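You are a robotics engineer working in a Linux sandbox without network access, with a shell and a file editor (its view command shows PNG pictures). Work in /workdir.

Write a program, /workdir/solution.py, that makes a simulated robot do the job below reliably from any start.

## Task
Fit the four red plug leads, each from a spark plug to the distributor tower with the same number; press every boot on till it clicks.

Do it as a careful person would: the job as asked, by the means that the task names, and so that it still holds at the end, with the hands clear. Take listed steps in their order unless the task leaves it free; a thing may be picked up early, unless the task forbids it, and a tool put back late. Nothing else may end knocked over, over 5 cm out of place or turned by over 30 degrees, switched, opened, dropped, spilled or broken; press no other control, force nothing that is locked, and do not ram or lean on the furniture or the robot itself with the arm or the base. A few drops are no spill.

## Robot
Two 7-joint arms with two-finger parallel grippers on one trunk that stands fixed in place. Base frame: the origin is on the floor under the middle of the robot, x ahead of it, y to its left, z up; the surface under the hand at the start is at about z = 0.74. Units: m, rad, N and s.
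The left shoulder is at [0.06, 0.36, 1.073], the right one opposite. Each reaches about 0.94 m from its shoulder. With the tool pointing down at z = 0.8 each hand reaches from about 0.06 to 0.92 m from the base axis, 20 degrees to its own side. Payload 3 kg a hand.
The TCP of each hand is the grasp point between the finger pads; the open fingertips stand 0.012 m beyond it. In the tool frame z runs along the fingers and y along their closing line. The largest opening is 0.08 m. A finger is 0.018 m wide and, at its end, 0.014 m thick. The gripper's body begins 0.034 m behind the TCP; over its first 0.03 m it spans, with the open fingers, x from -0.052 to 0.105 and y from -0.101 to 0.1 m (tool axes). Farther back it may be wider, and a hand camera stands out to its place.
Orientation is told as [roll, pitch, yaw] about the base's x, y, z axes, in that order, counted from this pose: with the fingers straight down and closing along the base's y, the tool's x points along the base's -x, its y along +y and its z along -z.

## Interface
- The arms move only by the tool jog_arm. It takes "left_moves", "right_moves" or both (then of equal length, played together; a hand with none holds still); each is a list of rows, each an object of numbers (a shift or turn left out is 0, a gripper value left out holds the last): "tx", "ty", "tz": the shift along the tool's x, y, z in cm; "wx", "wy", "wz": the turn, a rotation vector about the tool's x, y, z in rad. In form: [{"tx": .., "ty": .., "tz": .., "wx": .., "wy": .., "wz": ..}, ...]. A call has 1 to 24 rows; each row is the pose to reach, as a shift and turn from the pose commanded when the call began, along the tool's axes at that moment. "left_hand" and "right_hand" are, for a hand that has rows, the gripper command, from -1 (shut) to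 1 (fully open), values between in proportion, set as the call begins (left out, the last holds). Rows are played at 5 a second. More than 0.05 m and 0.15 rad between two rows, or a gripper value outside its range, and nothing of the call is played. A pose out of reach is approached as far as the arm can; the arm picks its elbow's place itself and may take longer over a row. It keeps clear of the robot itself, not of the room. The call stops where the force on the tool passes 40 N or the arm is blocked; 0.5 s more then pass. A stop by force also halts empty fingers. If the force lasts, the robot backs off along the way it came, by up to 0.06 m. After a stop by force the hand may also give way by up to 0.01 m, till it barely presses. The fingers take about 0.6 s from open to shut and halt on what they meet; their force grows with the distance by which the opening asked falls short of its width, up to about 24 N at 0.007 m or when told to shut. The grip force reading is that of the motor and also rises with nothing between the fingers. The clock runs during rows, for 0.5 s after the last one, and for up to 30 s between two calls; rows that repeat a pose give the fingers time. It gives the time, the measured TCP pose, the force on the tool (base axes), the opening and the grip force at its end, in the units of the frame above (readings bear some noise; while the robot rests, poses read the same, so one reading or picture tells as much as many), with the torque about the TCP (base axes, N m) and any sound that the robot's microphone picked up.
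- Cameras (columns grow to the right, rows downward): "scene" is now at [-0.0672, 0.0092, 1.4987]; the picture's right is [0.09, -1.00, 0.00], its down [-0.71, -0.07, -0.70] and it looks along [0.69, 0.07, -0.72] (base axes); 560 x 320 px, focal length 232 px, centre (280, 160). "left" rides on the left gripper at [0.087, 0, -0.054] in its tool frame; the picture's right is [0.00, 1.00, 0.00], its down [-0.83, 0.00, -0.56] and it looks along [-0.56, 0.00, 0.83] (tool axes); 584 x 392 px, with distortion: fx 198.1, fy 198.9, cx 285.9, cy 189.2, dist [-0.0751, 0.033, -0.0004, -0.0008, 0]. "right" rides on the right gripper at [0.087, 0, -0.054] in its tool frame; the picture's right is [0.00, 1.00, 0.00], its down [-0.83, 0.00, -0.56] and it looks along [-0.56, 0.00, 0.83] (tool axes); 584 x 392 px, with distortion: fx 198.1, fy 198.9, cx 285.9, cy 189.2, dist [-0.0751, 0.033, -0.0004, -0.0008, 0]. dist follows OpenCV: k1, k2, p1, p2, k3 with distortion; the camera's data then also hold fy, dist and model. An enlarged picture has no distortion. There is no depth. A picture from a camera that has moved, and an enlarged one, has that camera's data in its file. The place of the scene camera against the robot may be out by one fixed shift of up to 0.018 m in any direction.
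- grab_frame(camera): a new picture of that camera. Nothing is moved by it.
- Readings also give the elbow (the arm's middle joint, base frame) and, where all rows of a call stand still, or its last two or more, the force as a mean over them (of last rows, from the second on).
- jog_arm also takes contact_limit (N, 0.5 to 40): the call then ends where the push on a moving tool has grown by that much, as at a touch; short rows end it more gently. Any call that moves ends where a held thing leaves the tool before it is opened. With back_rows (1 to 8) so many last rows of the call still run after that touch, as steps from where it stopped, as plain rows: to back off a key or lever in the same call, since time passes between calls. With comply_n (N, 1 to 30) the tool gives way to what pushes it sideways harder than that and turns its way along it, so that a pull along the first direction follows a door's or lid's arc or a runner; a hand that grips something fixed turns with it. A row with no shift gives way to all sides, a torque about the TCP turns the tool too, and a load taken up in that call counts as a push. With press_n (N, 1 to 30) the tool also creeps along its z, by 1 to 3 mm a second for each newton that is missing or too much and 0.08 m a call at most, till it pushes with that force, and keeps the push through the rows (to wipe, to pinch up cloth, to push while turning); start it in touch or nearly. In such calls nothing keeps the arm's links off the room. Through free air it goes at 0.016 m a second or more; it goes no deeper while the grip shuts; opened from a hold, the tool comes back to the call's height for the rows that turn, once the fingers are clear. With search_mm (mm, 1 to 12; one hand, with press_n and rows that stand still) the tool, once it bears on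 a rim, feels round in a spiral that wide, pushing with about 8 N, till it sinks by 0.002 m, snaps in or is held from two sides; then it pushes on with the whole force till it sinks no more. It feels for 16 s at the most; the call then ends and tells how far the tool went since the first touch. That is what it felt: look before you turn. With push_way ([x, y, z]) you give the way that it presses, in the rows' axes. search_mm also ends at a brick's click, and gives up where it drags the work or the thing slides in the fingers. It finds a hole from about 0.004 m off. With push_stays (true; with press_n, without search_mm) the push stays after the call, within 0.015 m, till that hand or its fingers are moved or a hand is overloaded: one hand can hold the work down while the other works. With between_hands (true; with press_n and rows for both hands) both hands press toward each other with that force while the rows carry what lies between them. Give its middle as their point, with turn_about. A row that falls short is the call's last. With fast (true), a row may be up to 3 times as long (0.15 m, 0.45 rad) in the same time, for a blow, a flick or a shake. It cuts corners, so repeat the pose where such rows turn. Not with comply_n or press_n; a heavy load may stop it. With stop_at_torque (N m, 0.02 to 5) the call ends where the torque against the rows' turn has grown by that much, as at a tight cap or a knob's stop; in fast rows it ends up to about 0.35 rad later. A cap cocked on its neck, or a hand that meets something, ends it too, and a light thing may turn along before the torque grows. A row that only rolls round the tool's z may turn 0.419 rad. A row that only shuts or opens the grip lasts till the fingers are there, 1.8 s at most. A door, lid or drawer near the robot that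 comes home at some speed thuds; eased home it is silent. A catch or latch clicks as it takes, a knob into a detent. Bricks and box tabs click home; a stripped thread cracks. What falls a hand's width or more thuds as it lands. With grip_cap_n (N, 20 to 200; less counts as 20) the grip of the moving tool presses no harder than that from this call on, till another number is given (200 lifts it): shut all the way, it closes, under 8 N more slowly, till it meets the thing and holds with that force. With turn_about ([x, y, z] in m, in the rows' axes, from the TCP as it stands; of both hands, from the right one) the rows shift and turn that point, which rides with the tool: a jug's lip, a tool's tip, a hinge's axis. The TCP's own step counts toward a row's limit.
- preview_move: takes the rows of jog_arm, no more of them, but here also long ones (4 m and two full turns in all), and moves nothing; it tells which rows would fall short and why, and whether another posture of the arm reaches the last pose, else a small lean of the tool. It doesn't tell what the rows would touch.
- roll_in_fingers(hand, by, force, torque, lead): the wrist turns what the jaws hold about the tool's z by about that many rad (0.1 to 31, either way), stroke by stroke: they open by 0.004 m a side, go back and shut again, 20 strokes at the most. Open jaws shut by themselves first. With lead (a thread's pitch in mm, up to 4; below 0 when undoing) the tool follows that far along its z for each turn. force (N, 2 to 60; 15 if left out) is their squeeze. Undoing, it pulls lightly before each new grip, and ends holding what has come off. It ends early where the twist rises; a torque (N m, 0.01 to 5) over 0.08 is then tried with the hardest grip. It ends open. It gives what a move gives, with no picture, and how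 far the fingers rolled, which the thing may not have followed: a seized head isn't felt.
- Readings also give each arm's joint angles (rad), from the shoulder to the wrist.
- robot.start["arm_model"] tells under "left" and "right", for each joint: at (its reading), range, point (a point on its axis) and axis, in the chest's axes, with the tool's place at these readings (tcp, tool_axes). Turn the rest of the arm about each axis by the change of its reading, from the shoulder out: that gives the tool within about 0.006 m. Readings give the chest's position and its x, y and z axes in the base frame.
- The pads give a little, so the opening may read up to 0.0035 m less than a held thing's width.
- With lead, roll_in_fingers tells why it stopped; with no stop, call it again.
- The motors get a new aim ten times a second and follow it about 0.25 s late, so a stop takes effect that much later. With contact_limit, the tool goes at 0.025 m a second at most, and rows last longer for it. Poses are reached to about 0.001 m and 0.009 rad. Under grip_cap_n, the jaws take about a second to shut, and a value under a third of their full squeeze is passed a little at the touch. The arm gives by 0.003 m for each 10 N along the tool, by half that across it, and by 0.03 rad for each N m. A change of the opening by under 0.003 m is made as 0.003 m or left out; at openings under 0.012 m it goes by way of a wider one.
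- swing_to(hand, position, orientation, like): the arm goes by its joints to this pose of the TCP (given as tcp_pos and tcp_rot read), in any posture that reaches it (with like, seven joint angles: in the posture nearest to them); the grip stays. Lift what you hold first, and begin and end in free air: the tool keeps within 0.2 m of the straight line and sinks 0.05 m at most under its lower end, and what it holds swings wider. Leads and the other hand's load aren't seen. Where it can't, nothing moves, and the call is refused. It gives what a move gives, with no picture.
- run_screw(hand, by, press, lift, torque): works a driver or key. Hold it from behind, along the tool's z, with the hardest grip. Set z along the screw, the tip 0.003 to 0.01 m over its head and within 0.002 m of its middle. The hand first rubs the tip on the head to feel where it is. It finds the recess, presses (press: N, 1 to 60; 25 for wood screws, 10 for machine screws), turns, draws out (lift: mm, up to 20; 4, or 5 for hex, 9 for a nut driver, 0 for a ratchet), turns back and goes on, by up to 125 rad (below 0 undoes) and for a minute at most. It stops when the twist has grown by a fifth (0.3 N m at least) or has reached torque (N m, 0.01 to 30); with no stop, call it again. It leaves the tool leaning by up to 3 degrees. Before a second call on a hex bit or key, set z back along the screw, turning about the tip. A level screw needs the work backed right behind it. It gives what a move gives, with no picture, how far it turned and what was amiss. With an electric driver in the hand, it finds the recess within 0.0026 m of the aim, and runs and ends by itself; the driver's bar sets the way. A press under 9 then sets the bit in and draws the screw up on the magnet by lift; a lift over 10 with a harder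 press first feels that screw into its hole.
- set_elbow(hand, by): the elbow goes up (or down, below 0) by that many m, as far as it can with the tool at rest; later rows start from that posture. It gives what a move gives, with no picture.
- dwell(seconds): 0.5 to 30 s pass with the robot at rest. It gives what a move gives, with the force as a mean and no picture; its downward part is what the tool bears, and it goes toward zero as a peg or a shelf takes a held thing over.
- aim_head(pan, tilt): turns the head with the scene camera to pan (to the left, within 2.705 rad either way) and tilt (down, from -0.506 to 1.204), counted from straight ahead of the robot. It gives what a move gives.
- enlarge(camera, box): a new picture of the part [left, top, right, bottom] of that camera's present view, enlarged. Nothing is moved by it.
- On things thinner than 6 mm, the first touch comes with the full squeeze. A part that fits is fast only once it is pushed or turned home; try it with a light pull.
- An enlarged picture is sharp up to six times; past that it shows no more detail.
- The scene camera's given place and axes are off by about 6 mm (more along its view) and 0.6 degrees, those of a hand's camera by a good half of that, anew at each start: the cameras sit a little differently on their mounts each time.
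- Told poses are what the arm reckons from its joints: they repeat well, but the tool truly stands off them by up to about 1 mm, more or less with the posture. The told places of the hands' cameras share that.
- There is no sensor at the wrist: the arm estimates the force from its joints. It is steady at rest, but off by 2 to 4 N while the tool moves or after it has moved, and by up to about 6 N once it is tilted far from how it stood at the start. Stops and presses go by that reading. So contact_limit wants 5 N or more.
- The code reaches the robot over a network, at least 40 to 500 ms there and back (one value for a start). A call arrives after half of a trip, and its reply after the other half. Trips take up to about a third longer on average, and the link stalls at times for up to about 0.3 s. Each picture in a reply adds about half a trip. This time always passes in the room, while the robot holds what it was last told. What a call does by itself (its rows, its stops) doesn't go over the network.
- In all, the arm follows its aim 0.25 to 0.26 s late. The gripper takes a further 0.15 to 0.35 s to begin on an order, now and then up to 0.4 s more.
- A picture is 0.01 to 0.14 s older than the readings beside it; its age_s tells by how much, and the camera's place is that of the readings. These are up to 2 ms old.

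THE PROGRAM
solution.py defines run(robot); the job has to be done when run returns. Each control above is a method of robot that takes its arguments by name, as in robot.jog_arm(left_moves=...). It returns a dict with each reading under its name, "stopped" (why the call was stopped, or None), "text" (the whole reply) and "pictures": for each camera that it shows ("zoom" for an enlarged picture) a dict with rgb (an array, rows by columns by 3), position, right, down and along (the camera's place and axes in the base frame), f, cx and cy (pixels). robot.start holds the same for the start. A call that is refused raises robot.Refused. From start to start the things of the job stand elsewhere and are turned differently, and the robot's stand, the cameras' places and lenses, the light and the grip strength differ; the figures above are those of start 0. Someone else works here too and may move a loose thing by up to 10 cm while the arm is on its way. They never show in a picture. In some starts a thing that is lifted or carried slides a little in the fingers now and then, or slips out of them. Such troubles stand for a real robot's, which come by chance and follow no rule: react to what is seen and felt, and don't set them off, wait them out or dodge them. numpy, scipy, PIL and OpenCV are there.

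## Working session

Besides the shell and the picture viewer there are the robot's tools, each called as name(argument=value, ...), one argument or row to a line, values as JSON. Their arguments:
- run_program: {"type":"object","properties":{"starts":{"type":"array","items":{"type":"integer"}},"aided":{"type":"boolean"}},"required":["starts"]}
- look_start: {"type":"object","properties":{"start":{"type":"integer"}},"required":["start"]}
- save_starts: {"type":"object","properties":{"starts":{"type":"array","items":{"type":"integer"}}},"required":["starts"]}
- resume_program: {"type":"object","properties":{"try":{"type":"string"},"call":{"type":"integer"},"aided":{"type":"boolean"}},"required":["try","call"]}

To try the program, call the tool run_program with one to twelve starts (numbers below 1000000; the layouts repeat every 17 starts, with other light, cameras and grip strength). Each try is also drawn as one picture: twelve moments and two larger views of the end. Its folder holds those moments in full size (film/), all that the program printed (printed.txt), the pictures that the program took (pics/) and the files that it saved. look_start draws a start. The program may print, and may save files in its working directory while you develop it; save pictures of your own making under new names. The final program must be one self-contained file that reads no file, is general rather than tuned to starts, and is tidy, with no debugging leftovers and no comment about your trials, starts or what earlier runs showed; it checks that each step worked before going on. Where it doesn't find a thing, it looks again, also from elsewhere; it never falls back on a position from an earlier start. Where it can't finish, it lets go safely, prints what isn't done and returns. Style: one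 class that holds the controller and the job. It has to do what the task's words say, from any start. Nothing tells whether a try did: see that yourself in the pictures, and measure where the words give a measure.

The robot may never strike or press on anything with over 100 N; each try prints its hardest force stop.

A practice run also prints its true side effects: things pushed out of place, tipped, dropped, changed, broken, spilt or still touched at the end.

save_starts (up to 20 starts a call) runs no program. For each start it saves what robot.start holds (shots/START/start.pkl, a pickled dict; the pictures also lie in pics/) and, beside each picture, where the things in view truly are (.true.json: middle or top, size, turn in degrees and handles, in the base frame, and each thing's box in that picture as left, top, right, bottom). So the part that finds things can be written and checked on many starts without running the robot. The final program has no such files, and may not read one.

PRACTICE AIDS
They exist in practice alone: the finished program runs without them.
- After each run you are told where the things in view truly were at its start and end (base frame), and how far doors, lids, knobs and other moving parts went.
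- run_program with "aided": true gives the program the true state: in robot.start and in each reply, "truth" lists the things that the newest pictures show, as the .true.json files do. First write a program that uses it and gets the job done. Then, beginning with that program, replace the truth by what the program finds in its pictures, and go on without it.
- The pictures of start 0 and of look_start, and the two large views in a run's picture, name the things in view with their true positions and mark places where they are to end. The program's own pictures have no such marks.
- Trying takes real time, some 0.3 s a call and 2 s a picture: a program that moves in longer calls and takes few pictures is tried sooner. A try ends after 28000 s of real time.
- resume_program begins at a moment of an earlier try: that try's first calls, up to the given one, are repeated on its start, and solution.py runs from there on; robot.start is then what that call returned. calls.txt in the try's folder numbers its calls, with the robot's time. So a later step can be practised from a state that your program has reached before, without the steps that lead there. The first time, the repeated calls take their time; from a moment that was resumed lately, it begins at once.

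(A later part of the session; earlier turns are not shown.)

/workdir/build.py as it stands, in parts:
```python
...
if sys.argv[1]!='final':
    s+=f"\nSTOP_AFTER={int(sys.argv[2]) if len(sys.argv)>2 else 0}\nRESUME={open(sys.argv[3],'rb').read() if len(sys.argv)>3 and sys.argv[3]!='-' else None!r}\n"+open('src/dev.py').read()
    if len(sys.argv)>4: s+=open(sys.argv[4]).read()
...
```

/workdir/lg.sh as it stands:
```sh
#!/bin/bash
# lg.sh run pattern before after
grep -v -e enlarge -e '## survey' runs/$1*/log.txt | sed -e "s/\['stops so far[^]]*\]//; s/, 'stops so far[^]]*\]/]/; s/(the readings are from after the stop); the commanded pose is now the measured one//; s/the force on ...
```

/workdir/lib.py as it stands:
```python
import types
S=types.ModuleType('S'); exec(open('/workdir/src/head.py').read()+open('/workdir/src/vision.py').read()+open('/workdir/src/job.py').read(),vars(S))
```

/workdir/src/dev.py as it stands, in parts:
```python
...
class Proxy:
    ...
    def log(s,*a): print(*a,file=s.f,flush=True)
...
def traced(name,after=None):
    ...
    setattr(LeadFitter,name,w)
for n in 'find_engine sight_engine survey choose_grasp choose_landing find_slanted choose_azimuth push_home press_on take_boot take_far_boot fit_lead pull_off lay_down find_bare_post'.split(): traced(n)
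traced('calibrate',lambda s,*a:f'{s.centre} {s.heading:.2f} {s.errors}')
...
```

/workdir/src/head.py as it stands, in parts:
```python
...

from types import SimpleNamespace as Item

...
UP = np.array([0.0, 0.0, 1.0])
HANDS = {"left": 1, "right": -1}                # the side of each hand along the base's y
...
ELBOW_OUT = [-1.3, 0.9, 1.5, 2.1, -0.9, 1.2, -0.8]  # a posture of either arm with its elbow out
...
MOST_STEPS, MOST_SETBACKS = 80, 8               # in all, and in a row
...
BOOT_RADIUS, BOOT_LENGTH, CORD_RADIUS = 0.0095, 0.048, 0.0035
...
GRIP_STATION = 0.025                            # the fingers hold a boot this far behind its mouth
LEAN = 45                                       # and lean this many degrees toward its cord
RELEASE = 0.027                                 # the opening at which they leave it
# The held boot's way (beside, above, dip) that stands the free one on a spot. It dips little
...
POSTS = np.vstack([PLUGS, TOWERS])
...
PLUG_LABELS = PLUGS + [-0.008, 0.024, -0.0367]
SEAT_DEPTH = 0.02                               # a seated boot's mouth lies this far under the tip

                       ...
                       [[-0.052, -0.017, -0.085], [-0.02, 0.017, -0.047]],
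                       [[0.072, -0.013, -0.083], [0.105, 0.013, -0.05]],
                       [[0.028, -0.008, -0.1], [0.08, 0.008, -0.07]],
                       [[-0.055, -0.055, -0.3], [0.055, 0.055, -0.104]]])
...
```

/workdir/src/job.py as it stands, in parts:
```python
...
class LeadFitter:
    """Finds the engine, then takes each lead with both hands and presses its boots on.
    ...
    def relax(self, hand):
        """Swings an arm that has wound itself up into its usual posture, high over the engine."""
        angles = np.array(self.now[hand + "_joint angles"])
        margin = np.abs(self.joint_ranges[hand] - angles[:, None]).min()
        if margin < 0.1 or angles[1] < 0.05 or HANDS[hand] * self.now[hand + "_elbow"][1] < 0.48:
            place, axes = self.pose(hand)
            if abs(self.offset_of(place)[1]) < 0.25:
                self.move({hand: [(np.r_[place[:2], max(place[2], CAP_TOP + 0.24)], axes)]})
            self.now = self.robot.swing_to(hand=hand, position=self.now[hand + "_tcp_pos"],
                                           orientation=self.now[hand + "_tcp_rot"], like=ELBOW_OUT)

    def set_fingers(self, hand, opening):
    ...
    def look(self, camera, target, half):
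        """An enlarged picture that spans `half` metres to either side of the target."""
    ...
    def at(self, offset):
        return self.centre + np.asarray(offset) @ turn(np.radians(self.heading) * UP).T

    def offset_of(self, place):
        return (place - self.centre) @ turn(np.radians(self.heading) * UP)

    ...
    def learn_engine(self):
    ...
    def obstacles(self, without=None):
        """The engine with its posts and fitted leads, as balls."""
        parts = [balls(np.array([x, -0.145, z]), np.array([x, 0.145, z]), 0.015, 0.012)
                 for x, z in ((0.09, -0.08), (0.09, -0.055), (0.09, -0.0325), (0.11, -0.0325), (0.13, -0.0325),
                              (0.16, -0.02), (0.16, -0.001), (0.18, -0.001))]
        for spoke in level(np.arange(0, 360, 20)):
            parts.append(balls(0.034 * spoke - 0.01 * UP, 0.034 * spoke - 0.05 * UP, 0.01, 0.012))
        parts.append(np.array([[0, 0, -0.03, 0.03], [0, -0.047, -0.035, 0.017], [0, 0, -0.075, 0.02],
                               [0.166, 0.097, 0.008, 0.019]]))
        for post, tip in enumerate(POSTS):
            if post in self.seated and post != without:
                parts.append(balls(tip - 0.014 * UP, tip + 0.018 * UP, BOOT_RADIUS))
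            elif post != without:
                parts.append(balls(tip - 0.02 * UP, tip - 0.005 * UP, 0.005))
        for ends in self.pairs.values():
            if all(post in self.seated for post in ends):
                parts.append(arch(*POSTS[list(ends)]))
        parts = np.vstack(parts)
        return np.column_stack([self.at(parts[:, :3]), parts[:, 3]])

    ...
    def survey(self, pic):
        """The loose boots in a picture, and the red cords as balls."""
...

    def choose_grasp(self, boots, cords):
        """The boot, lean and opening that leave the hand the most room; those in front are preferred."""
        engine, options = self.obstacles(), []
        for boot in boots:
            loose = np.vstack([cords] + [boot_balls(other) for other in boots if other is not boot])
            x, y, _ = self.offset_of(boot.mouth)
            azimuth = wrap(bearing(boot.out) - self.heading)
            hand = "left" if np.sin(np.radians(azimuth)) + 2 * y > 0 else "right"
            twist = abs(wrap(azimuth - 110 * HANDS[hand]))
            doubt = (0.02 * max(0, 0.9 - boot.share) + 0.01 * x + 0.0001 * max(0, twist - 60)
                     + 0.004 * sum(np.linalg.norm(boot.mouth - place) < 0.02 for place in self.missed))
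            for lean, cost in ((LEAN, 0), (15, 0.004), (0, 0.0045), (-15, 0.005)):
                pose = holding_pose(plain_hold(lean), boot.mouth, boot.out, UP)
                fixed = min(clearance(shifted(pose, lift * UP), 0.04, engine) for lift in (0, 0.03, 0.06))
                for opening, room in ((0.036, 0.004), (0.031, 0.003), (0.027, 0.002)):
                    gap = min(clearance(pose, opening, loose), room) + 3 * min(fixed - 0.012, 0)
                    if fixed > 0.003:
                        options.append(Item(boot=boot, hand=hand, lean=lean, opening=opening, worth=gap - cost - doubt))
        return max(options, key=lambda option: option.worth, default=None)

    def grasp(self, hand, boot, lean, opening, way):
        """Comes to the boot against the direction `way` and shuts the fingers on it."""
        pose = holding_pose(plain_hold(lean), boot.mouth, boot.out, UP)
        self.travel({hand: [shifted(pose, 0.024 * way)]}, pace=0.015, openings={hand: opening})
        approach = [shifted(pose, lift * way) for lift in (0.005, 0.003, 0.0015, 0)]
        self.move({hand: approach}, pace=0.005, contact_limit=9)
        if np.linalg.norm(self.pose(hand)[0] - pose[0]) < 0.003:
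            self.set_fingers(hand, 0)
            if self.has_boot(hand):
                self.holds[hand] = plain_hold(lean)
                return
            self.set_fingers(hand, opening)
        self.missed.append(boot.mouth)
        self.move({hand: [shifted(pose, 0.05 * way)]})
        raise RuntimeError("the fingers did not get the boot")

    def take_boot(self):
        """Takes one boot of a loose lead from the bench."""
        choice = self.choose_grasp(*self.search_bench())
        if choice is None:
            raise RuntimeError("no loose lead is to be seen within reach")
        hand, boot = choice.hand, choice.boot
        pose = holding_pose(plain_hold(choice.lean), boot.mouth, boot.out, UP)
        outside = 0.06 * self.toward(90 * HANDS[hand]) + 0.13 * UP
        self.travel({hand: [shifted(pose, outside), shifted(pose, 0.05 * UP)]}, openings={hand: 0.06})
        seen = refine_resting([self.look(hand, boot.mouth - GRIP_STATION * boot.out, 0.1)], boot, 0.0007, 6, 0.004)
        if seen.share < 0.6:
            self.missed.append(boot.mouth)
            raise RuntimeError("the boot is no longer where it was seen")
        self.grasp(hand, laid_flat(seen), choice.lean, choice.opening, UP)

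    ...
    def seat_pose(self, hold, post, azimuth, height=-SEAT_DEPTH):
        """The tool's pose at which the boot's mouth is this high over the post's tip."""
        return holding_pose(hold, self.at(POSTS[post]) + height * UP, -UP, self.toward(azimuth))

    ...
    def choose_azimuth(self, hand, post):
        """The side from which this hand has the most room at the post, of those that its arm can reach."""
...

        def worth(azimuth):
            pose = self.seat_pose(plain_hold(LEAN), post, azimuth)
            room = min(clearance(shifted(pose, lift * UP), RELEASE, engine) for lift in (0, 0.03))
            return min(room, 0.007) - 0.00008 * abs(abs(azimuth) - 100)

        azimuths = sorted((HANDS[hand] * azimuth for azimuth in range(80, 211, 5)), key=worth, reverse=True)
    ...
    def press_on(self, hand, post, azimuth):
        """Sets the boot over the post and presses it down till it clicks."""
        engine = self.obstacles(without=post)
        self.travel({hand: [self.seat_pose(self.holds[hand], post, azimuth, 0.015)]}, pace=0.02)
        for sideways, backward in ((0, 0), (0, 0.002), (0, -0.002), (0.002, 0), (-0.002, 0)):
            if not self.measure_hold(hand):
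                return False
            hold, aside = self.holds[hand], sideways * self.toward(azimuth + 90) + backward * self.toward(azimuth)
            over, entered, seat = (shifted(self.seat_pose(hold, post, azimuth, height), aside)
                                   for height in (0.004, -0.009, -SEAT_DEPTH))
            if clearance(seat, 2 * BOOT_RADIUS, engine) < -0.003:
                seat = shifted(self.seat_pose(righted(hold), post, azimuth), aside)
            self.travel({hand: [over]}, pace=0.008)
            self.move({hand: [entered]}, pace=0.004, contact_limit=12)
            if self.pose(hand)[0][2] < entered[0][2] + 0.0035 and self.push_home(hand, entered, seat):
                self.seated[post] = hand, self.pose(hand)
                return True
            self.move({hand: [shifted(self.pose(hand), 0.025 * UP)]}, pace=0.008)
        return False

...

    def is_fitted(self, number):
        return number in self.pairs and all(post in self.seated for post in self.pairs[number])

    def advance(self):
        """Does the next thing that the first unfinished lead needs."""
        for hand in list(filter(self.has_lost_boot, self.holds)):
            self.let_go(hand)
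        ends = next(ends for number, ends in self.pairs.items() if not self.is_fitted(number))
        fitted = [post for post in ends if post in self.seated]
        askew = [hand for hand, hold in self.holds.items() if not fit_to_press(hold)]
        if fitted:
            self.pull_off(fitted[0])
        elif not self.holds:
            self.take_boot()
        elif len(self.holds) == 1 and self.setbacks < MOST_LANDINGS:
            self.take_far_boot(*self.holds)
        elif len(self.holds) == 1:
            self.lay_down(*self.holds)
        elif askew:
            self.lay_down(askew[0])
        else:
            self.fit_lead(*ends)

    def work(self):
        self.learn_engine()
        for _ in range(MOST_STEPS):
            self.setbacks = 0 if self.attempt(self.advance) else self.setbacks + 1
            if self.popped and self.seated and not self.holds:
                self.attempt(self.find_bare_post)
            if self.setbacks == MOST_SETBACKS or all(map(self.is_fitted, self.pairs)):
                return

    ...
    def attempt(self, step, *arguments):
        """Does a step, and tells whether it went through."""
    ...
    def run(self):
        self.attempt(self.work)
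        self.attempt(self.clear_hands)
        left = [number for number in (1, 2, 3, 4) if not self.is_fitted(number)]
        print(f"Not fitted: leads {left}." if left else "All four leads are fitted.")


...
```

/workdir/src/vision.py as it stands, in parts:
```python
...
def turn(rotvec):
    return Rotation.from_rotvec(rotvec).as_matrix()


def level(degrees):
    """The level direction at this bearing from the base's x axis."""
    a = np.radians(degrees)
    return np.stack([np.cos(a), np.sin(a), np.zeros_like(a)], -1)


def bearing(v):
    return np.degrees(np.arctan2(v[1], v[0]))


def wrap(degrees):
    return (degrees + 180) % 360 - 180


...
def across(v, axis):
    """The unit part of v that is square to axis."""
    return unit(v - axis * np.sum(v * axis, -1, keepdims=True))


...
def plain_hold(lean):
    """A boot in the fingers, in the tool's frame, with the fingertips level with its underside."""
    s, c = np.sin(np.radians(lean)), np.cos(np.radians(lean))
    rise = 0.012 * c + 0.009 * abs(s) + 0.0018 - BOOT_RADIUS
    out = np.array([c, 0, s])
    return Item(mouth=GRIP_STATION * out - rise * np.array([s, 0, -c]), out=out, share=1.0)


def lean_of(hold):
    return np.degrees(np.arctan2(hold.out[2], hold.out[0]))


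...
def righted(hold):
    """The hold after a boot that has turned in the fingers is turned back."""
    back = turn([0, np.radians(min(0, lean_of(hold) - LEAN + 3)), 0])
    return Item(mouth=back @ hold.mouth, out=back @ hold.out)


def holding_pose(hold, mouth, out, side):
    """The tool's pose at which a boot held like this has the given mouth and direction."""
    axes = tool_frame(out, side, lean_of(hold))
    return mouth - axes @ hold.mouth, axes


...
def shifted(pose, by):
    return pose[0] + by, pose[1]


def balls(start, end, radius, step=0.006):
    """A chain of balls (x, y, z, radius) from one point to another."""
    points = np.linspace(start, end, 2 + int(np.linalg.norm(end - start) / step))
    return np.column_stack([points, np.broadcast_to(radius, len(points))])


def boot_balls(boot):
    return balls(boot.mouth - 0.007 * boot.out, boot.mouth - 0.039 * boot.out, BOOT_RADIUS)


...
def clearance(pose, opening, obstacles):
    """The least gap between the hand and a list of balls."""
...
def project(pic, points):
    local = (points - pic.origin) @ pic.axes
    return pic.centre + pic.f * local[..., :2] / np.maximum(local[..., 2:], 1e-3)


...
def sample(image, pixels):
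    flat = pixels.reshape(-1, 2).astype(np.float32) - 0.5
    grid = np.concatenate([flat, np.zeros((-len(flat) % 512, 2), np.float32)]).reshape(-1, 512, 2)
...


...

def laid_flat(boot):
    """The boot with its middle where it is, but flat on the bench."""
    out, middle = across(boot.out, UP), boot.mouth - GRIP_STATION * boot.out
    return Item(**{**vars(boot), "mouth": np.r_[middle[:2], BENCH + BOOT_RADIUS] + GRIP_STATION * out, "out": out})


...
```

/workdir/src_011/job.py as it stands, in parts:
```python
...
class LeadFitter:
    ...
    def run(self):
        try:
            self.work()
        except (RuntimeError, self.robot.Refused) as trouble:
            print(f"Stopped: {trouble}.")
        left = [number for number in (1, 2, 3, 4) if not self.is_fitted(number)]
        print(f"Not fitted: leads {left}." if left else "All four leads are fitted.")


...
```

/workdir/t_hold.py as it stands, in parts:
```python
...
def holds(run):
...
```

View /workdir/v/a.png

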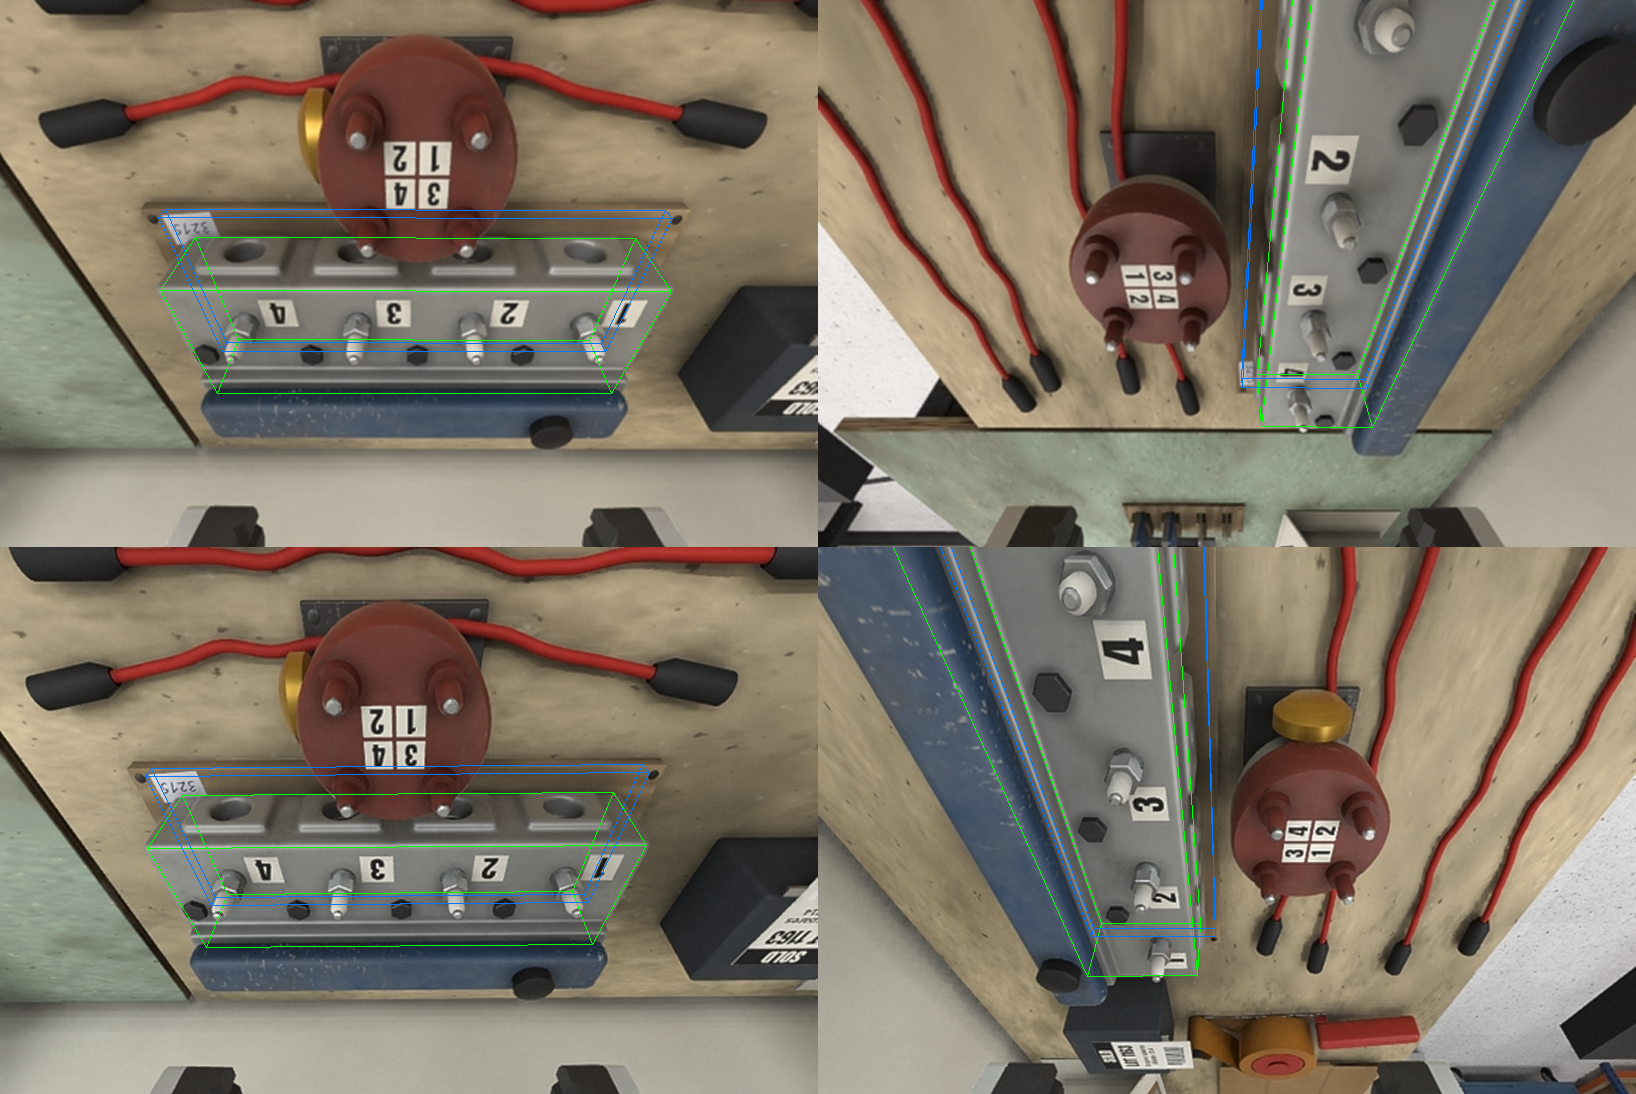

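```bash
cd /workdir && python3 - <<'E'
def rep(a,b):
    global s
    assert s.count(a)==1,a
    s=s.replace(a,b)
s=open('src/vision.py').read()
rep('''def laid_flat(boot):
    """The boot with its middle where it is, but flat on the bench."""
    out, middle = across(boot.out, UP), boot.mouth - GRIP_STATION * boot.out
''','''def laid_flat(boot, skew=0):
    """The boot with its middle where it is, but flat on the bench and turned by skew (degrees)."""
    out, middle = level(bearing(boot.out) + skew), boot.mouth - GRIP_STATION * boot.out
''')
open('src/vision.py','w').write(s)
s=open('src/job.py').read()
rep('''        parts = [balls(np.array([x, -0.145, z]), np.array([x, 0.145, z]), 0.015, 0.012)
                 for x, z in ((0.09, -0.08), (0.09, -0.055), (0.09, -0.0325), (0.11, -0.0325), (0.13, -0.0325),
                              (0.16, -0.02), (0.16, -0.001), (0.18, -0.001))]
''','''        parts = [balls(np.array([x, -y, z]), np.array([x, y, z]), radius, 0.8 * radius)
                 for x, y, z, radius in HEAD_BARS]
''')
a=s.index("    def choose_grasp"); b=s.index("    def grasp(")
s=s[:a]+'''    def choose_grasp(self, boots, cords):
        """The boot and the way to take it that leave the hand the most room; boots in front are preferred."""
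        engine, options = self.obstacles(), []
        for boot in boots:
            loose = np.vstack([cords] + [boot_balls(other) for other in boots if other is not boot])
            x, y, _ = self.offset_of(boot.mouth)
            azimuth = wrap(bearing(boot.out) - self.heading)
            hand = "left" if np.sin(np.radians(azimuth)) + 2 * y > 0 else "right"
            twist = abs(wrap(azimuth - 110 * HANDS[hand]))
            doubt = (0.02 * max(0, 0.9 - boot.share) + 0.01 * x + 0.0001 * max(0, twist - 60)
                     + 0.004 * sum(np.linalg.norm(boot.mouth - place) < 0.02 for place in self.missed))
            for (lean, cost), skew in product(GRASP_LEANS.items(), GRASP_SKEWS):
                aim, wider = laid_flat(boot, skew), 0.0004 * abs(skew)
                pose = holding_pose(plain_hold(lean), aim.mouth, aim.out, UP)
                fixed = min(clearance(shifted(pose, lift * UP), 0.04 + wider, engine) for lift in (0, 0.03, 0.06))
                for opening, room in ((0.036, 0.004), (0.031, 0.003), (0.027, 0.002)) if fixed > 0.003 else ():
                    gap = min(clearance(pose, opening + wider, loose), room) + 3 * min(fixed - 0.012, 0)
                    options.append(Item(boot=boot, hand=hand, lean=lean, skew=skew, opening=opening + wider,
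                                        worth=gap - cost - doubt - 0.00015 * abs(skew)))
        return max(options, key=lambda option: option.worth, default=None)

'''+s[b:]
rep('''        hand, boot = choice.hand, choice.boot
        pose = holding_pose(plain_hold(choice.lean), boot.mouth, boot.out, UP)
''','''        hand, boot, aim = choice.hand, choice.boot, laid_flat(choice.boot, choice.skew)
        pose = holding_pose(plain_hold(choice.lean), aim.mouth, aim.out, UP)
''')
rep("self.grasp(hand, laid_flat(seen), choice.lean","self.grasp(hand, laid_flat(seen, choice.skew), choice.lean")
rep('''            self.now = self.robot.swing_to(hand=hand, position=self.now[hand + "_tcp_pos"],
                                           orientation=self.now[hand + "_tcp_rot"], like=ELBOW_OUT)
''','''            with suppress(self.robot.Refused):  # the present posture will do till the next time
                self.now = self.robot.swing_to(hand=hand, position=self.now[hand + "_tcp_pos"],
                                               orientation=self.now[hand + "_tcp_rot"], like=ELBOW_OUT)
''')
rep('''        def worth(azimuth):
            pose = self.seat_pose(plain_hold(LEAN), post, azimuth)
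            room = min(clearance(shifted(pose, lift * UP), RELEASE, engine) for lift in (0, 0.03))
            return min(room, 0.007) - 0.00008 * abs(abs(azimuth) - 100)
''','''        def room(hold, azimuth):
            pose = self.seat_pose(hold, post, azimuth)
            return min(clearance(shifted(pose, lift * UP), RELEASE, engine) for lift in (0, 0.03))

        def worth(azimuth):
            return (min(room(plain_hold(LEAN), azimuth), 0.007) + min(room(self.holds[hand], azimuth), 0.004)
                    - 0.00008 * abs(abs(azimuth) - 100))
''')
rep("if clearance(seat, 2 * BOOT_RADIUS, engine) < -0.003:","if clearance(seat, 2 * BOOT_RADIUS, engine) < 0.002:")
open('src/job.py','w').write(s)
s=open('src/head.py').read()
rep("from types import","from contextlib import suppress\nfrom itertools import product\nfrom types import")
rep('''RELEASE = 0.027  ''','''GRASP_LEANS = {LEAN: 0, 15: 0.004, 0: 0.0045, -15: 0.005}   # each with the room (m) that it has to gain
GRASP_SKEWS = 0, 15, -15, 30, -30               # the fingers turn a boot straight as they shut
RELEASE = 0.027  ''')
rep("# the opening at which they leave it","# the opening at which they leave a boot")
rep('''SEAT_DEPTH = 0.02 ''','''# The cylinder head with its board, top edge and valve cover, as round bars along y (x, half length, z, radius).
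HEAD_BARS = ((0.059, 0.19, -0.0875, 0.006), (0.09, 0.145, -0.08, 0.015), (0.09, 0.145, -0.055, 0.015),
             (0.079, 0.156, -0.0215, 0.004), (0.09, 0.145, -0.0325, 0.015), (0.11, 0.145, -0.0325, 0.015),
             (0.13, 0.145, -0.0325, 0.015), (0.16, 0.145, -0.02, 0.015), (0.16, 0.145, -0.001, 0.015),
             (0.18, 0.145, -0.001, 0.015))
SEAT_DEPTH = 0.02 ''')
open('src/head.py','w').write(s)
E
cat > t_az.py <<'E'
from lib import S
import numpy as np,time
j=S.LeadFitter.__new__(S.LeadFitter); j.heading=0.; j.pairs={3:(2,4),4:(3,5),2:(1,7),1:(0,6)}; j.missed=[]; j.centre=np.array([.711,-.02,S.CAP_TOP])
j.can_reach=lambda p:True; j.now={'left_elbow':[0,0,1],'right_elbow':[0,0,1]}; j.robot=S.Item(set_elbow=lambda **k:j.now)
def hold(lean):
    h=S.plain_hold(45); R=S.turn([0,np.radians(45-lean),0]); return S.Item(mouth=R@h.mouth,out=R@h.out,share=1)
order=[('right',2),('left',4),('right',3),('left',5),('left',1),('right',7),('left',0),('right',6)]
for k,(hand,post) in enumerate(order):
    j.seated=dict.fromkeys([p for _,p in order[:k//2*2]]); o=[]
    for lean in (27,31,35,38,41,45,50,56):
        j.seated=dict.fromkeys([p for _,p in order[:k//2*2]])
        j.holds={hand:hold(lean)}; az=j.choose_azimuth(hand,post); j.seated=dict.fromkeys([p for _,p in order[:k]]); e=j.obstacles(without=post)
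        c=lambda h:1000*S.clearance(j.seat_pose(h,post,az),.019,e)
        o.append(f'{S.lean_of(j.holds[hand]):.0f}:{az} {c(j.holds[hand]):.0f}/{c(S.righted(j.holds[hand])):.0f}')
    print(hand,post,' | '.join(o))
# lead round the distributor
j.seated=dict.fromkeys([2,4,3,5,1,7])
for x,y,a in ((.01,.2,14),(.01,.21,0),(.02,.2,20),(.035,.19,28),(0,.15,5),(0,.17,10),(-.02,.14,0),(.0,.27,5)):
  for side in (1,-1):
    t=time.time(); b=S.Item(mouth=j.at([x,y*side,.0095-S.CAP_HEIGHT]),out=S.level(side*(90-a)),share=1)
    c=j.choose_grasp([b],np.empty((0,4))); print(x,y*side,a,c and (c.lean,c.skew,round(c.opening,3),round(c.worth,4)),round(time.time()-t,2))
E
python3 t_az.py
```

```text
right 2 27:-125 1/11 | 31:-125 4/11 | 35:-120 7/11 | 38:-115 6/9 | 41:-115 8/9 | 45:-115 12/12 | 50:-115 19/19 | 56:-115 21/21
left 4 27:100 10/14 | 31:100 13/14 | 35:100 13/14 | 38:100 13/14 | 41:100 14/14 | 45:100 14/14 | 50:100 14/14 | 56:100 15/15
right 3 27:-100 20/22 | 31:-100 22/22 | 35:-100 22/22 | 38:-100 22/22 | 41:-100 22/22 | 45:-100 22/22 | 50:-100 22/22 | 56:-100 23/23
left 5 27:205 4/12 | 31:190 5/10 | 35:190 7/10 | 38:190 10/10 | 41:190 10/10 | 45:190 10/10 | 50:190 9/9 | 56:190 9/9
left 1 27:115 -2/2 | 31:110 -6/0 | 35:90 -14/-1 | 38:90 -9/-1 | 41:90 -3/-1 | 45:90 5/5 | 50:90 12/12 | 56:90 17/17
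right 7 27:-105 12/12 | 31:-105 12/12 | 35:-105 12/12 | 38:-105 12/12 | 41:-105 12/12 | 45:-105 12/12 | 50:-110 12/12 | 56:-120 13/13
left 0 27:100 20/22 | 31:100 22/22 | 35:100 22/22 | 38:100 22/22 | 41:100 22/22 | 45:100 22/22 | 50:100 22/22 | 56:100 23/23
right 6 27:-190 12/10 | 31:-190 11/10 | 35:-190 11/10 | 38:-190 11/10 | 41:-190 10/10 | 45:-190 10/10 | 50:-190 9/9 | 56:-190 9/9
0.01 0.2 14 (-15, 15, 0.042, np.float64(-0.0158)) 0.06
0.01 -0.2 14 (-15, -15, 0.042, np.float64(-0.0158)) 0.06
0.01 0.21 0 (-15, 0, 0.036, np.float64(-0.0101)) 0.06
0.01 -0.21 0 (-15, 0, 0.036, np.float64(-0.0101)) 0.06
0.02 0.2 20 None 0.06
0.02 -0.2 20 None 0.06
0.035 0.19 28 None 0.06
0.035 -0.19 28 None 0.06
0 0.15 5 None 0.06
0 -0.15 5 None 0.06
0 0.17 10 (-15, 30, 0.048, np.float64(-0.0221)) 0.06
0 -0.17 10 (-15, -30, 0.048, np.float64(-0.0221)) 0.06
-0.02 0.14 0 None 0.06
-0.02 -0.14 0 None 0.06
0.0 0.27 5 (15, 0, 0.036, np.float64(0.0)) 0.06
0.0 -0.27 5 (15, 0, 0.036, np.float64(0.0)) 0.05
```

```bash
cd /workdir && cat > t_tail.py <<'E'
from lib import S
import numpy as np,json,glob,re
j=S.LeadFitter.__new__(S.LeadFitter); j.heading=0.; j.pairs={3:(2,4),4:(3,5),2:(1,7),1:(0,6)}; j.missed=[]; j.seated=dict.fromkeys([2,4,3,5,1,7])
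done=set()
for f in sorted(glob.glob('runs/0[123]*/log.txt'))[::-1]:
    n=int(re.search(r'start(\d+)',f)[1])%17; L=open(f).read()
    if n in done or '## calibrate' not in L or '## survey' not in L: continue
    done.add(n); j.centre=np.array(re.search(r'## calibrate \[\] -> True \[(.*?)\]',L)[1].split(),float)
    l=re.search(r'## survey.*',L)[0]; e=j.obstacles(); o=[]
    for m,d in re.findall(r'mouth=\[(.*?)\] out=\[(.*?)\]',l):
        b=S.Item(mouth=np.array(m.split(),float),out=np.array(d.split(),float),share=1); x,y,_=j.offset_of(b.mouth)
        if x>-.035:
            c=max((min(S.clearance(S.shifted(S.holding_pose(S.plain_hold(le),a.mouth,a.out,S.UP),lift*S.UP),.04,e) for lift in (0,.03,.06)),le,sk) for le in S.GRASP_LEANS for sk in S.GRASP_SKEWS for a in [S.laid_flat(b,sk)])
            o.append(f'({x:.3f},{y:.3f},{np.degrees(np.arcsin(b.out[0])):.0f}):{c[0]*1000:.0f}')
    print(n,*o)
# plug 2
def hold(lean):
    h=S.plain_hold(45); R=S.turn([0,np.radians(45-lean),0]); return S.Item(mouth=R@h.mouth,out=R@h.out,share=1)
j.seated=dict.fromkeys([2,4,3,5]); e=j.obstacles(without=1)
for az in range(80,135,5):
    o=[]
    for lean in (33,38,42,45,50):
        p=j.seat_pose(hold(lean),1,az); c=[S.clearance(p,.019,e[i:i+1]) for i in range(len(e))]; i=np.argmin(c)
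        o.append(f'{c[i]*1000:4.0f} '+str(np.round(j.offset_of(e[i,:3])*1000).astype(int)))
    print(az,' | '.join(o))
E
python3 t_tail.py
```

```text
13 (0.009,0.202,14):14 (0.010,-0.216,15):15
11 (-0.015,-0.228,1):38 (0.020,0.255,10):37 (-0.021,0.195,1):38
10
9 (0.004,0.276,-5):64 (0.021,-0.146,-1):-9 (-0.032,0.297,-0):99
8 (-0.019,-0.206,2):37 (0.016,0.213,11):7
7 (0.009,-0.206,22):18
6 (-0.016,0.283,-7):80 (-0.014,-0.137,21):-4 (0.009,-0.138,-2):-9
5 (-0.016,0.242,13):46
4 (-0.004,0.263,2):55 (-0.011,-0.158,1):12
3
2 (-0.006,-0.167,4):14 (0.004,0.254,9):43 (-0.031,-0.010,-3):-19
1 (0.026,0.256,24):33
0 (-0.029,0.195,-2):45 (-0.017,-0.228,2):39
16
15 (0.021,0.200,42):25
14 (0.002,0.247,23):35
12
80  -17 [110 145 -32] |  -10 [130 145 -32] |   -2 [130 145 -32] |    4 [130 145 -32] |   11 [160 145  -1]
85  -18 [110 145 -32] |   -9 [110 145 -32] |   -1 [110 145 -32] |    5 [110 145 -32] |   14 [102 114  14]
90  -18 [110 145 -32] |   -9 [ 90 145 -32] |   -1 [ 90 145 -32] |    5 [ 90 145 -32] |   12 [166  97   8]
95  -18 [ 90 145 -32] |   -9 [ 90 145 -32] |   -2 [ 79 150 -21] |    3 [ 79 153 -21] |   11 [166  97   8]
100  -18 [ 90 145 -32] |   -9 [ 90 145 -32] |   -3 [ 79 150 -21] |    3 [ 79 153 -21] |   10 [166  97   8]
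105  -12 [ 79 143 -21] |   -8 [ 90 145 -32] |   -3 [ 79 150 -21] |    3 [ 79 153 -21] |    9 [23 23 54]
110   -5 [ 79 134 -21] |   -3 [ 79 143 -21] |    0 [ 79 150 -21] |    4 [ 79 153 -21] |    5 [23 23 54]
115    2 [ 79 131 -21] |    3 [23 23 54] |    2 [23 23 54] |    1 [23 23 54] |    0 [23 23 54]
120   -2 [23 23 44] |   -2 [23 23 54] |   -3 [23 23 54] |   -4 [23 23 54] |   -4 [23 23 54]
125   -7 [23 23 44] |   -7 [23 23 54] |   -8 [23 23 54] |   -8 [23 23 54] |   -8 [23 23 54]
130  -12 [23 23 44] |  -12 [23 23 44] |  -12 [23 23 44] |  -12 [23 23 44] |  -12 [23 23 97]
```

```bash
cd /workdir && python3 - <<'E'
def rep(a,b):
    global s
    assert s.count(a)==1,a
    s=s.replace(a,b)
s=open('src/head.py').read()
rep('''                       [[0.072, -0.013, -0.083], [0.105, 0.013, -0.05]],
''','''                       [[0.072, -0.013, -0.083], [0.105, 0.013, -0.061]],
                       [[0.078, -0.013, -0.061], [0.096, 0.013, -0.05]],
''')
rep("-15: 0.005}   # each","-15: 0.005, -30: 0.015}   # each")
open('src/head.py','w').write(s)
E
python3 t_az.py; cat > t_map.py <<'E'
from lib import S
import numpy as np
j=S.LeadFitter.__new__(S.LeadFitter); j.heading=0.; j.pairs={3:(2,4),4:(3,5),2:(1,7),1:(0,6)}; j.missed=[]; j.centre=np.array([.711,-.02,S.CAP_TOP]); j.seated=dict.fromkeys([2,4,3,5,1,7])
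for x,a in ((-.02,0),(0,8),(.01,14),(.02,18),(.03,22),(.04,26),(.04,45)):
  o=[]
  for y in (.14,.16,.18,.19,.2,.21,.23,.25):
    b=S.Item(mouth=j.at([x,-y,.0095-S.CAP_HEIGHT]),out=S.level(-(90-a)),share=1)
    c=j.choose_grasp([b],np.empty((0,4))); o.append(f'{y}:'+(f'{c.lean},{c.skew}' if c else '--'))
  print(x,a,*o,sep='\t')
E
python3 t_map.py
```

```text
right 2 27:-125 1/11 | 31:-125 4/11 | 35:-120 7/11 | 38:-115 6/10 | 41:-115 8/10 | 45:-100 9/9 | 50:-100 18/18 | 56:-100 21/21
left 4 27:100 10/14 | 31:100 13/14 | 35:100 13/14 | 38:100 13/14 | 41:100 14/14 | 45:100 14/14 | 50:100 14/14 | 56:100 15/15
right 3 27:-100 20/22 | 31:-100 22/22 | 35:-100 22/22 | 38:-100 22/22 | 41:-100 22/22 | 45:-100 22/22 | 50:-100 22/22 | 56:-100 23/23
left 5 27:205 4/12 | 31:190 5/10 | 35:190 7/10 | 38:190 10/10 | 41:190 10/10 | 45:190 10/10 | 50:190 9/9 | 56:190 9/9
left 1 27:90 -18/4 | 31:90 -11/4 | 35:95 -7/4 | 38:95 -3/4 | 41:95 2/4 | 45:95 7/7 | 50:95 11/11 | 56:95 15/15
right 7 27:-105 12/12 | 31:-105 12/12 | 35:-105 12/12 | 38:-105 12/12 | 41:-105 12/12 | 45:-105 12/12 | 50:-110 12/12 | 56:-120 13/13
left 0 27:100 20/22 | 31:100 22/22 | 35:100 22/22 | 38:100 22/22 | 41:100 22/22 | 45:100 22/22 | 50:100 22/22 | 56:100 23/23
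right 6 27:-190 12/10 | 31:-190 11/10 | 35:-190 11/10 | 38:-190 11/10 | 41:-190 10/10 | 45:-190 10/10 | 50:-190 9/9 | 56:-190 9/9
0.01 0.2 14 (-15, 15, 0.042, np.float64(-0.0158)) 0.08
0.01 -0.2 14 (-15, -15, 0.042, np.float64(-0.0158)) 0.08
0.01 0.21 0 (-15, 0, 0.036, np.float64(-0.0101)) 0.08
0.01 -0.21 0 (-15, 0, 0.036, np.float64(-0.0101)) 0.08
0.02 0.2 20 (-30, 15, 0.042, np.float64(-0.0372)) 0.08
0.02 -0.2 20 (-30, -15, 0.042, np.float64(-0.0372)) 0.08
0.035 0.19 28 None 0.08
0.035 -0.19 28 None 0.08
0 0.15 5 (-30, 30, 0.048, np.float64(-0.0321)) 0.08
0 -0.15 5 (-30, -30, 0.048, np.float64(-0.0321)) 0.08
0 0.17 10 (-30, 30, 0.048, np.float64(-0.0155)) 0.08
0 -0.17 10 (-30, -30, 0.048, np.float64(-0.0155)) 0.08
-0.02 0.14 0 (-30, 30, 0.048, np.float64(-0.0153)) 0.08
-0.02 -0.14 0 (-30, -30, 0.048, np.float64(-0.0153)) 0.08
0.0 0.27 5 (15, 0, 0.036, np.float64(0.0)) 0.07
0.0 -0.27 5 (15, 0, 0.036, np.float64(0.0)) 0.07
-0.02	0	0.14:-30,-30	0.16:-15,-30	0.18:-15,-15	0.19:-15,-15	0.2:0,-15	0.21:-15,0	0.23:0,0	0.25:45,30
0	8	0.14:--	0.16:-30,-30	0.18:-15,-30	0.19:0,-30	0.2:-15,-15	0.21:0,-15	0.23:-15,0	0.25:0,0
0.01	14	0.14:--	0.16:--	0.18:-15,-30	0.19:-15,-30	0.2:-15,-15	0.21:-15,-15	0.23:-15,0	0.25:0,0
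0.02	18	0.14:--	0.16:--	0.18:--	0.19:--	0.2:-30,-15	0.21:-15,-15	0.23:0,-30	0.25:0,0
0.03	22	0.14:--	0.16:--	0.18:--	0.19:--	0.2:--	0.21:--	0.23:0,-30	0.25:0,-15
0.04	26	0.14:--	0.16:--	0.18:--	0.19:--	0.2:--	0.21:--	0.23:0,-30	0.25:0,-15
0.04	45	0.14:--	0.16:--	0.18:--	0.19:15,30	0.2:15,30	0.21:45,30	0.23:45,30	0.25:45,15
```

```bash
cd /workdir && ./lg.sh 035_start123 '^216 L' 62 0 175 | grep -v -e '^[0-9]* L' -e find_slanted -e choose_landing -e dwell
```

```text
  ## push_home [left] -> True  cpu 0.0
  ## press_on [left 1 100] -> True  cpu 0.3
174 R 368.3 4 [0.6862, -0.1513, 0.899] [-0.009, -0.759, 1.314] F [-0.2, -1.3, 1.5] w 0.0179 q [-0.9, 1.1, 1.2, 2.0, -0.6, 0.4, -0.9]  
  ## measure_hold [right] -> True {mouth=[ 0.0121 -0.0001  0.0214] out=[0.729  0.0095 0.6844] share=1.0000} lean 43.2 cpu 0.3
176 R 370.6 2 [0.6856, -0.1503, 0.8877] [-0.004, -0.817, 1.318] F [-0.3, -0.2, 1.1] w 0.0179 q [-0.9, 1.2, 1.2, 2.0, -0.6, 0.4, -1.0]  
177 R 372.3 4 [0.6857, -0.1506, 0.8745] [0.007, -0.817, 1.302] F [0.7, -1.7, 2.7] w 0.0179 q [-0.9, 1.2, 1.1, 2.0, -0.6, 0.3, -1.0]  
178 R 374.4 6 [0.6864, -0.1503, 0.864] [0.0, -0.82, 1.307] F [1.5, -1.0, 13.1] w 0.0179 q [-0.9, 1.2, 1.1, 2.0, -0.6, 0.3, -1.0]  ['heard: snap']
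179 R 375.6 1 [0.6864, -0.1502, 0.8639] [0.004, -0.817, 1.304] F [4.3, -0.6, 2.1] w 0.0179 q [-0.9, 1.2, 1.1, 2.0, -0.6, 0.3, -1.0]  
  ## push_home [right] -> True  cpu 0.0
  ## press_on [right 7 -105] -> True  cpu 0.3
180 R 377.4 2 [0.6853, -0.1501, 0.8639] [0.005, -0.817, 1.304] F [0.3, -0.8, 3.7] w 0.0269 q [-0.9, 1.2, 1.1, 2.0, -0.6, 0.3, -1.0]  
181 R 379.0 3 [0.6783, -0.179, 0.891] [0.005, -0.817, 1.304] F [0.2, -1.7, 2.8] w 0.0269 q [-1.0, 1.2, 1.2, 2.1, -0.6, 0.4, -1.0]  
182 R 380.3 2 [0.66, -0.2452, 0.9113] [0.004, -0.817, 1.305] F [1.5, -1.8, 1.8] w 0.0269 q [-1.2, 1.2, 1.3, 2.1, -0.6, 0.5, -1.1]  
183 R 382.9 8 [0.6516, -0.4419, 0.9839] [-0.002, -0.092, 1.398] F [0.4, -0.4, -0.6] w 0.0269 q [-1.3, 0.7, 1.3, 2.0, -0.7, 1.1, -1.1]  
  ## fit_lead [1 7] -> None  cpu 1.2
== advance [2, 4, 3, 5, 1, 7] [] at call 183
  ## choose_grasp [] -> {boot={mouth=[0.7074 0.1431 0.7495] out=[0.0388 0.9992 0.    ] floor=0.7400 share=1.0000} hand=left lean=15 opening=0.0360 worth=0.0000}  cpu 0.0
  ## take_boot [] -> None  cpu 0.3
== advance [2, 4, 3, 5, 1, 7] ['left'] at call 189
196 R 413.5 8 [0.5499, -0.2231, 0.827] [0.002, -0.081, 1.574] F [-1.3, -1.8, -0.4] w 0.0598 q [-0.9, 0.8, 1.1, 2.3, -1.0, 0.7, -0.7]  
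198 R 416.1 3 [0.5496, -0.2255, 0.7931] [-0.002, -0.108, 1.525] F [0.0, -1.1, 1.0] w 0.0419 q [-0.8, 0.8, 1.0, 2.3, -1.1, 0.6, -0.6]  
199 R 418.5 7 [0.5503, -0.2228, 0.7696] [0.004, -0.117, 1.52] F [-1.7, -2.4, 1.6] w 0.0419 q [-0.8, 0.8, 0.9, 2.3, -1.1, 0.6, -0.6]  
200 R 420.3 2 [0.5503, -0.2228, 0.7698] [0.004, -0.117, 1.52] F [-1.7, -2.4, 1.8] w 0.0179 q [-0.8, 0.8, 0.9, 2.3, -1.1, 0.6, -0.6]  
  ## take_far_boot [left] -> None  cpu 0.7
== advance [2, 4, 3, 5, 1, 7] ['left', 'right'] at call 200
201 R 424.9 18 [0.5603, -0.2775, 0.8131] [-0.002, 0.0, 1.569] F [-0.8, -0.1, 0.4] w 0.0179 q [-0.9, 0.7, 1.0, 2.3, -1.1, 0.7, -0.7]  
  ## lay_down [left] -> None  cpu 0.0
== advance [2, 4, 3, 5, 1, 7] ['right'] at call 203
205 R 434.6 15 [0.5711, -0.3593, 1.1272] [0.0, 0.523, 1.573] F [-1.1, 0.2, -0.5] w 0.0179 q [-1.6, 0.3, 1.9, 2.0, -0.8, 1.5, -1.0]  
207 R 438.9 12 [0.5706, -0.0675, 1.0877] [0.002, 0.522, 1.574] F [0.2, -1.0, 0.0] w 0.0179 q [-1.6, -0.5, 2.1, 1.6, -0.0, 1.5, -1.1]  
209 R 447.0 11 [0.5702, -0.2589, 0.9208] [-0.003, 0.175, 1.567] F [0.9, 0.6, -0.2] w 0.0179 q [-1.9, -0.3, 2.1, 2.3, 0.1, 0.7, -1.4]  
  ## take_far_boot [right] -> None  cpu 0.6
== advance [2, 4, 3, 5, 1, 7] ['right', 'left'] at call 215
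```

```bash
cd /workdir && python3 - <<'E'
def rep(a,b):
    global s
    assert s.count(a)==1,a
    s=s.replace(a,b)
s=open('src/job.py').read()
rep('''    def is_fitted(self, number):
        return number in self.pairs and all(post in self.seated for post in self.pairs[number])
''','''    def unfitted(self):
        """The numbers of the leads that are still to be fitted, in the order of work."""
        if not self.pairs:
            return [1, 2, 3, 4]
        return [number for number, ends in self.pairs.items() if not all(post in self.seated for post in ends)]
''')
rep('''        ends = next(ends for number, ends in self.pairs.items() if not self.is_fitted(number))
''','''        ends = self.pairs[self.unfitted()[0]]
''')
rep('''        self.learn_engine()
        for _ in range(MOST_STEPS):
            self.setbacks = 0 if self.attempt(self.advance) else self.setbacks + 1
''','''        for _ in range(MOST_STEPS):
            step = self.advance if self.pairs else self.learn_engine
            self.setbacks = 0 if self.attempt(step) else self.setbacks + 1
''')
rep("or all(map(self.is_fitted, self.pairs)):","or not self.unfitted():")
rep('''        self.attempt(self.work)
''','''        self.work()
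''')
rep('''        left = [number for number in (1, 2, 3, 4) if not self.is_fitted(number)]
''','''        left = sorted(self.unfitted())
''')
open('src/job.py','w').write(s)
s=open('src/dev.py').read()
rep("push_home press_on take_boot take_far_boot fit_lead","push_home take_boot take_far_boot")
rep("_adv=","""def depth(s,hand,post,az):
    p,a=s.pose(hand); return f'depth {1000*((p+a@s.holds[hand].mouth)[2]-s.at(POSTS[post])[2]+SEAT_DEPTH):.1f}'
traced('press_on',depth)
def shades(s,*a):
    pic=s.look('scene',s.at([0.05,0,0]),0.16)
    return 'shades '+' '.join(('S' if post in s.seated else 'b')+str(int(np.median(sample(pic.smooth,project(pic,s.at(POSTS[post])-np.linspace(0.002,0.012,6)[:,None]*UP)).max(1)))) for post in range(8))
traced('fit_lead',shades)
_adv=""")
open('src/dev.py','w').write(s)
E
python3 build.py dev; sed -n '/def unfitted/,$p' src/job.py
```

```text
    def unfitted(self):
        """The numbers of the leads that are still to be fitted, in the order of work."""
        if not self.pairs:
            return [1, 2, 3, 4]
        return [number for number, ends in self.pairs.items() if not all(post in self.seated for post in ends)]

    def advance(self):
        """Does the next thing that the first unfinished lead needs."""
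        for hand in list(filter(self.has_lost_boot, self.holds)):
            self.let_go(hand)
        ends = self.pairs[self.unfitted()[0]]
        fitted = [post for post in ends if post in self.seated]
        askew = [hand for hand, hold in self.holds.items() if not fit_to_press(hold)]
        if fitted:
            self.pull_off(fitted[0])
        elif not self.holds:
            self.take_boot()
        elif len(self.holds) == 1 and self.setbacks < MOST_LANDINGS:
            self.take_far_boot(*self.holds)
        elif len(self.holds) == 1:
            self.lay_down(*self.holds)
        elif askew:
            self.lay_down(askew[0])
        else:
            self.fit_lead(*ends)

    def work(self):
        for _ in range(MOST_STEPS):
            step = self.advance if self.pairs else self.learn_engine
            self.setbacks = 0 if self.attempt(step) else self.setbacks + 1
            if self.popped and self.seated and not self.holds:
                self.attempt(self.find_bare_post)
            if self.setbacks == MOST_SETBACKS or not self.unfitted():
                return

    def clear_hands(self):
        """Lays down what the hands still hold, unless it hangs on a post, and parks them."""
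        for hand in list(self.holds):
            if len(self.seated) % 2 or not self.attempt(self.lay_down, hand):
                self.let_go(hand)
        self.park(*HANDS)

    def attempt(self, step, *arguments):
        """Does a step, and tells whether it went through."""
        try:
            step(*arguments)
            return True
        except (RuntimeError, self.robot.Refused) as trouble:
            print(f"Setback: {trouble}.")
            return False

    def run(self):
        self.work()
        self.attempt(self.clear_hands)
        left = sorted(self.unfitted())
        print(f"Not fitted: leads {left}." if left else "All four leads are fitted.")


def run(robot):
    LeadFitter(robot).run()
```

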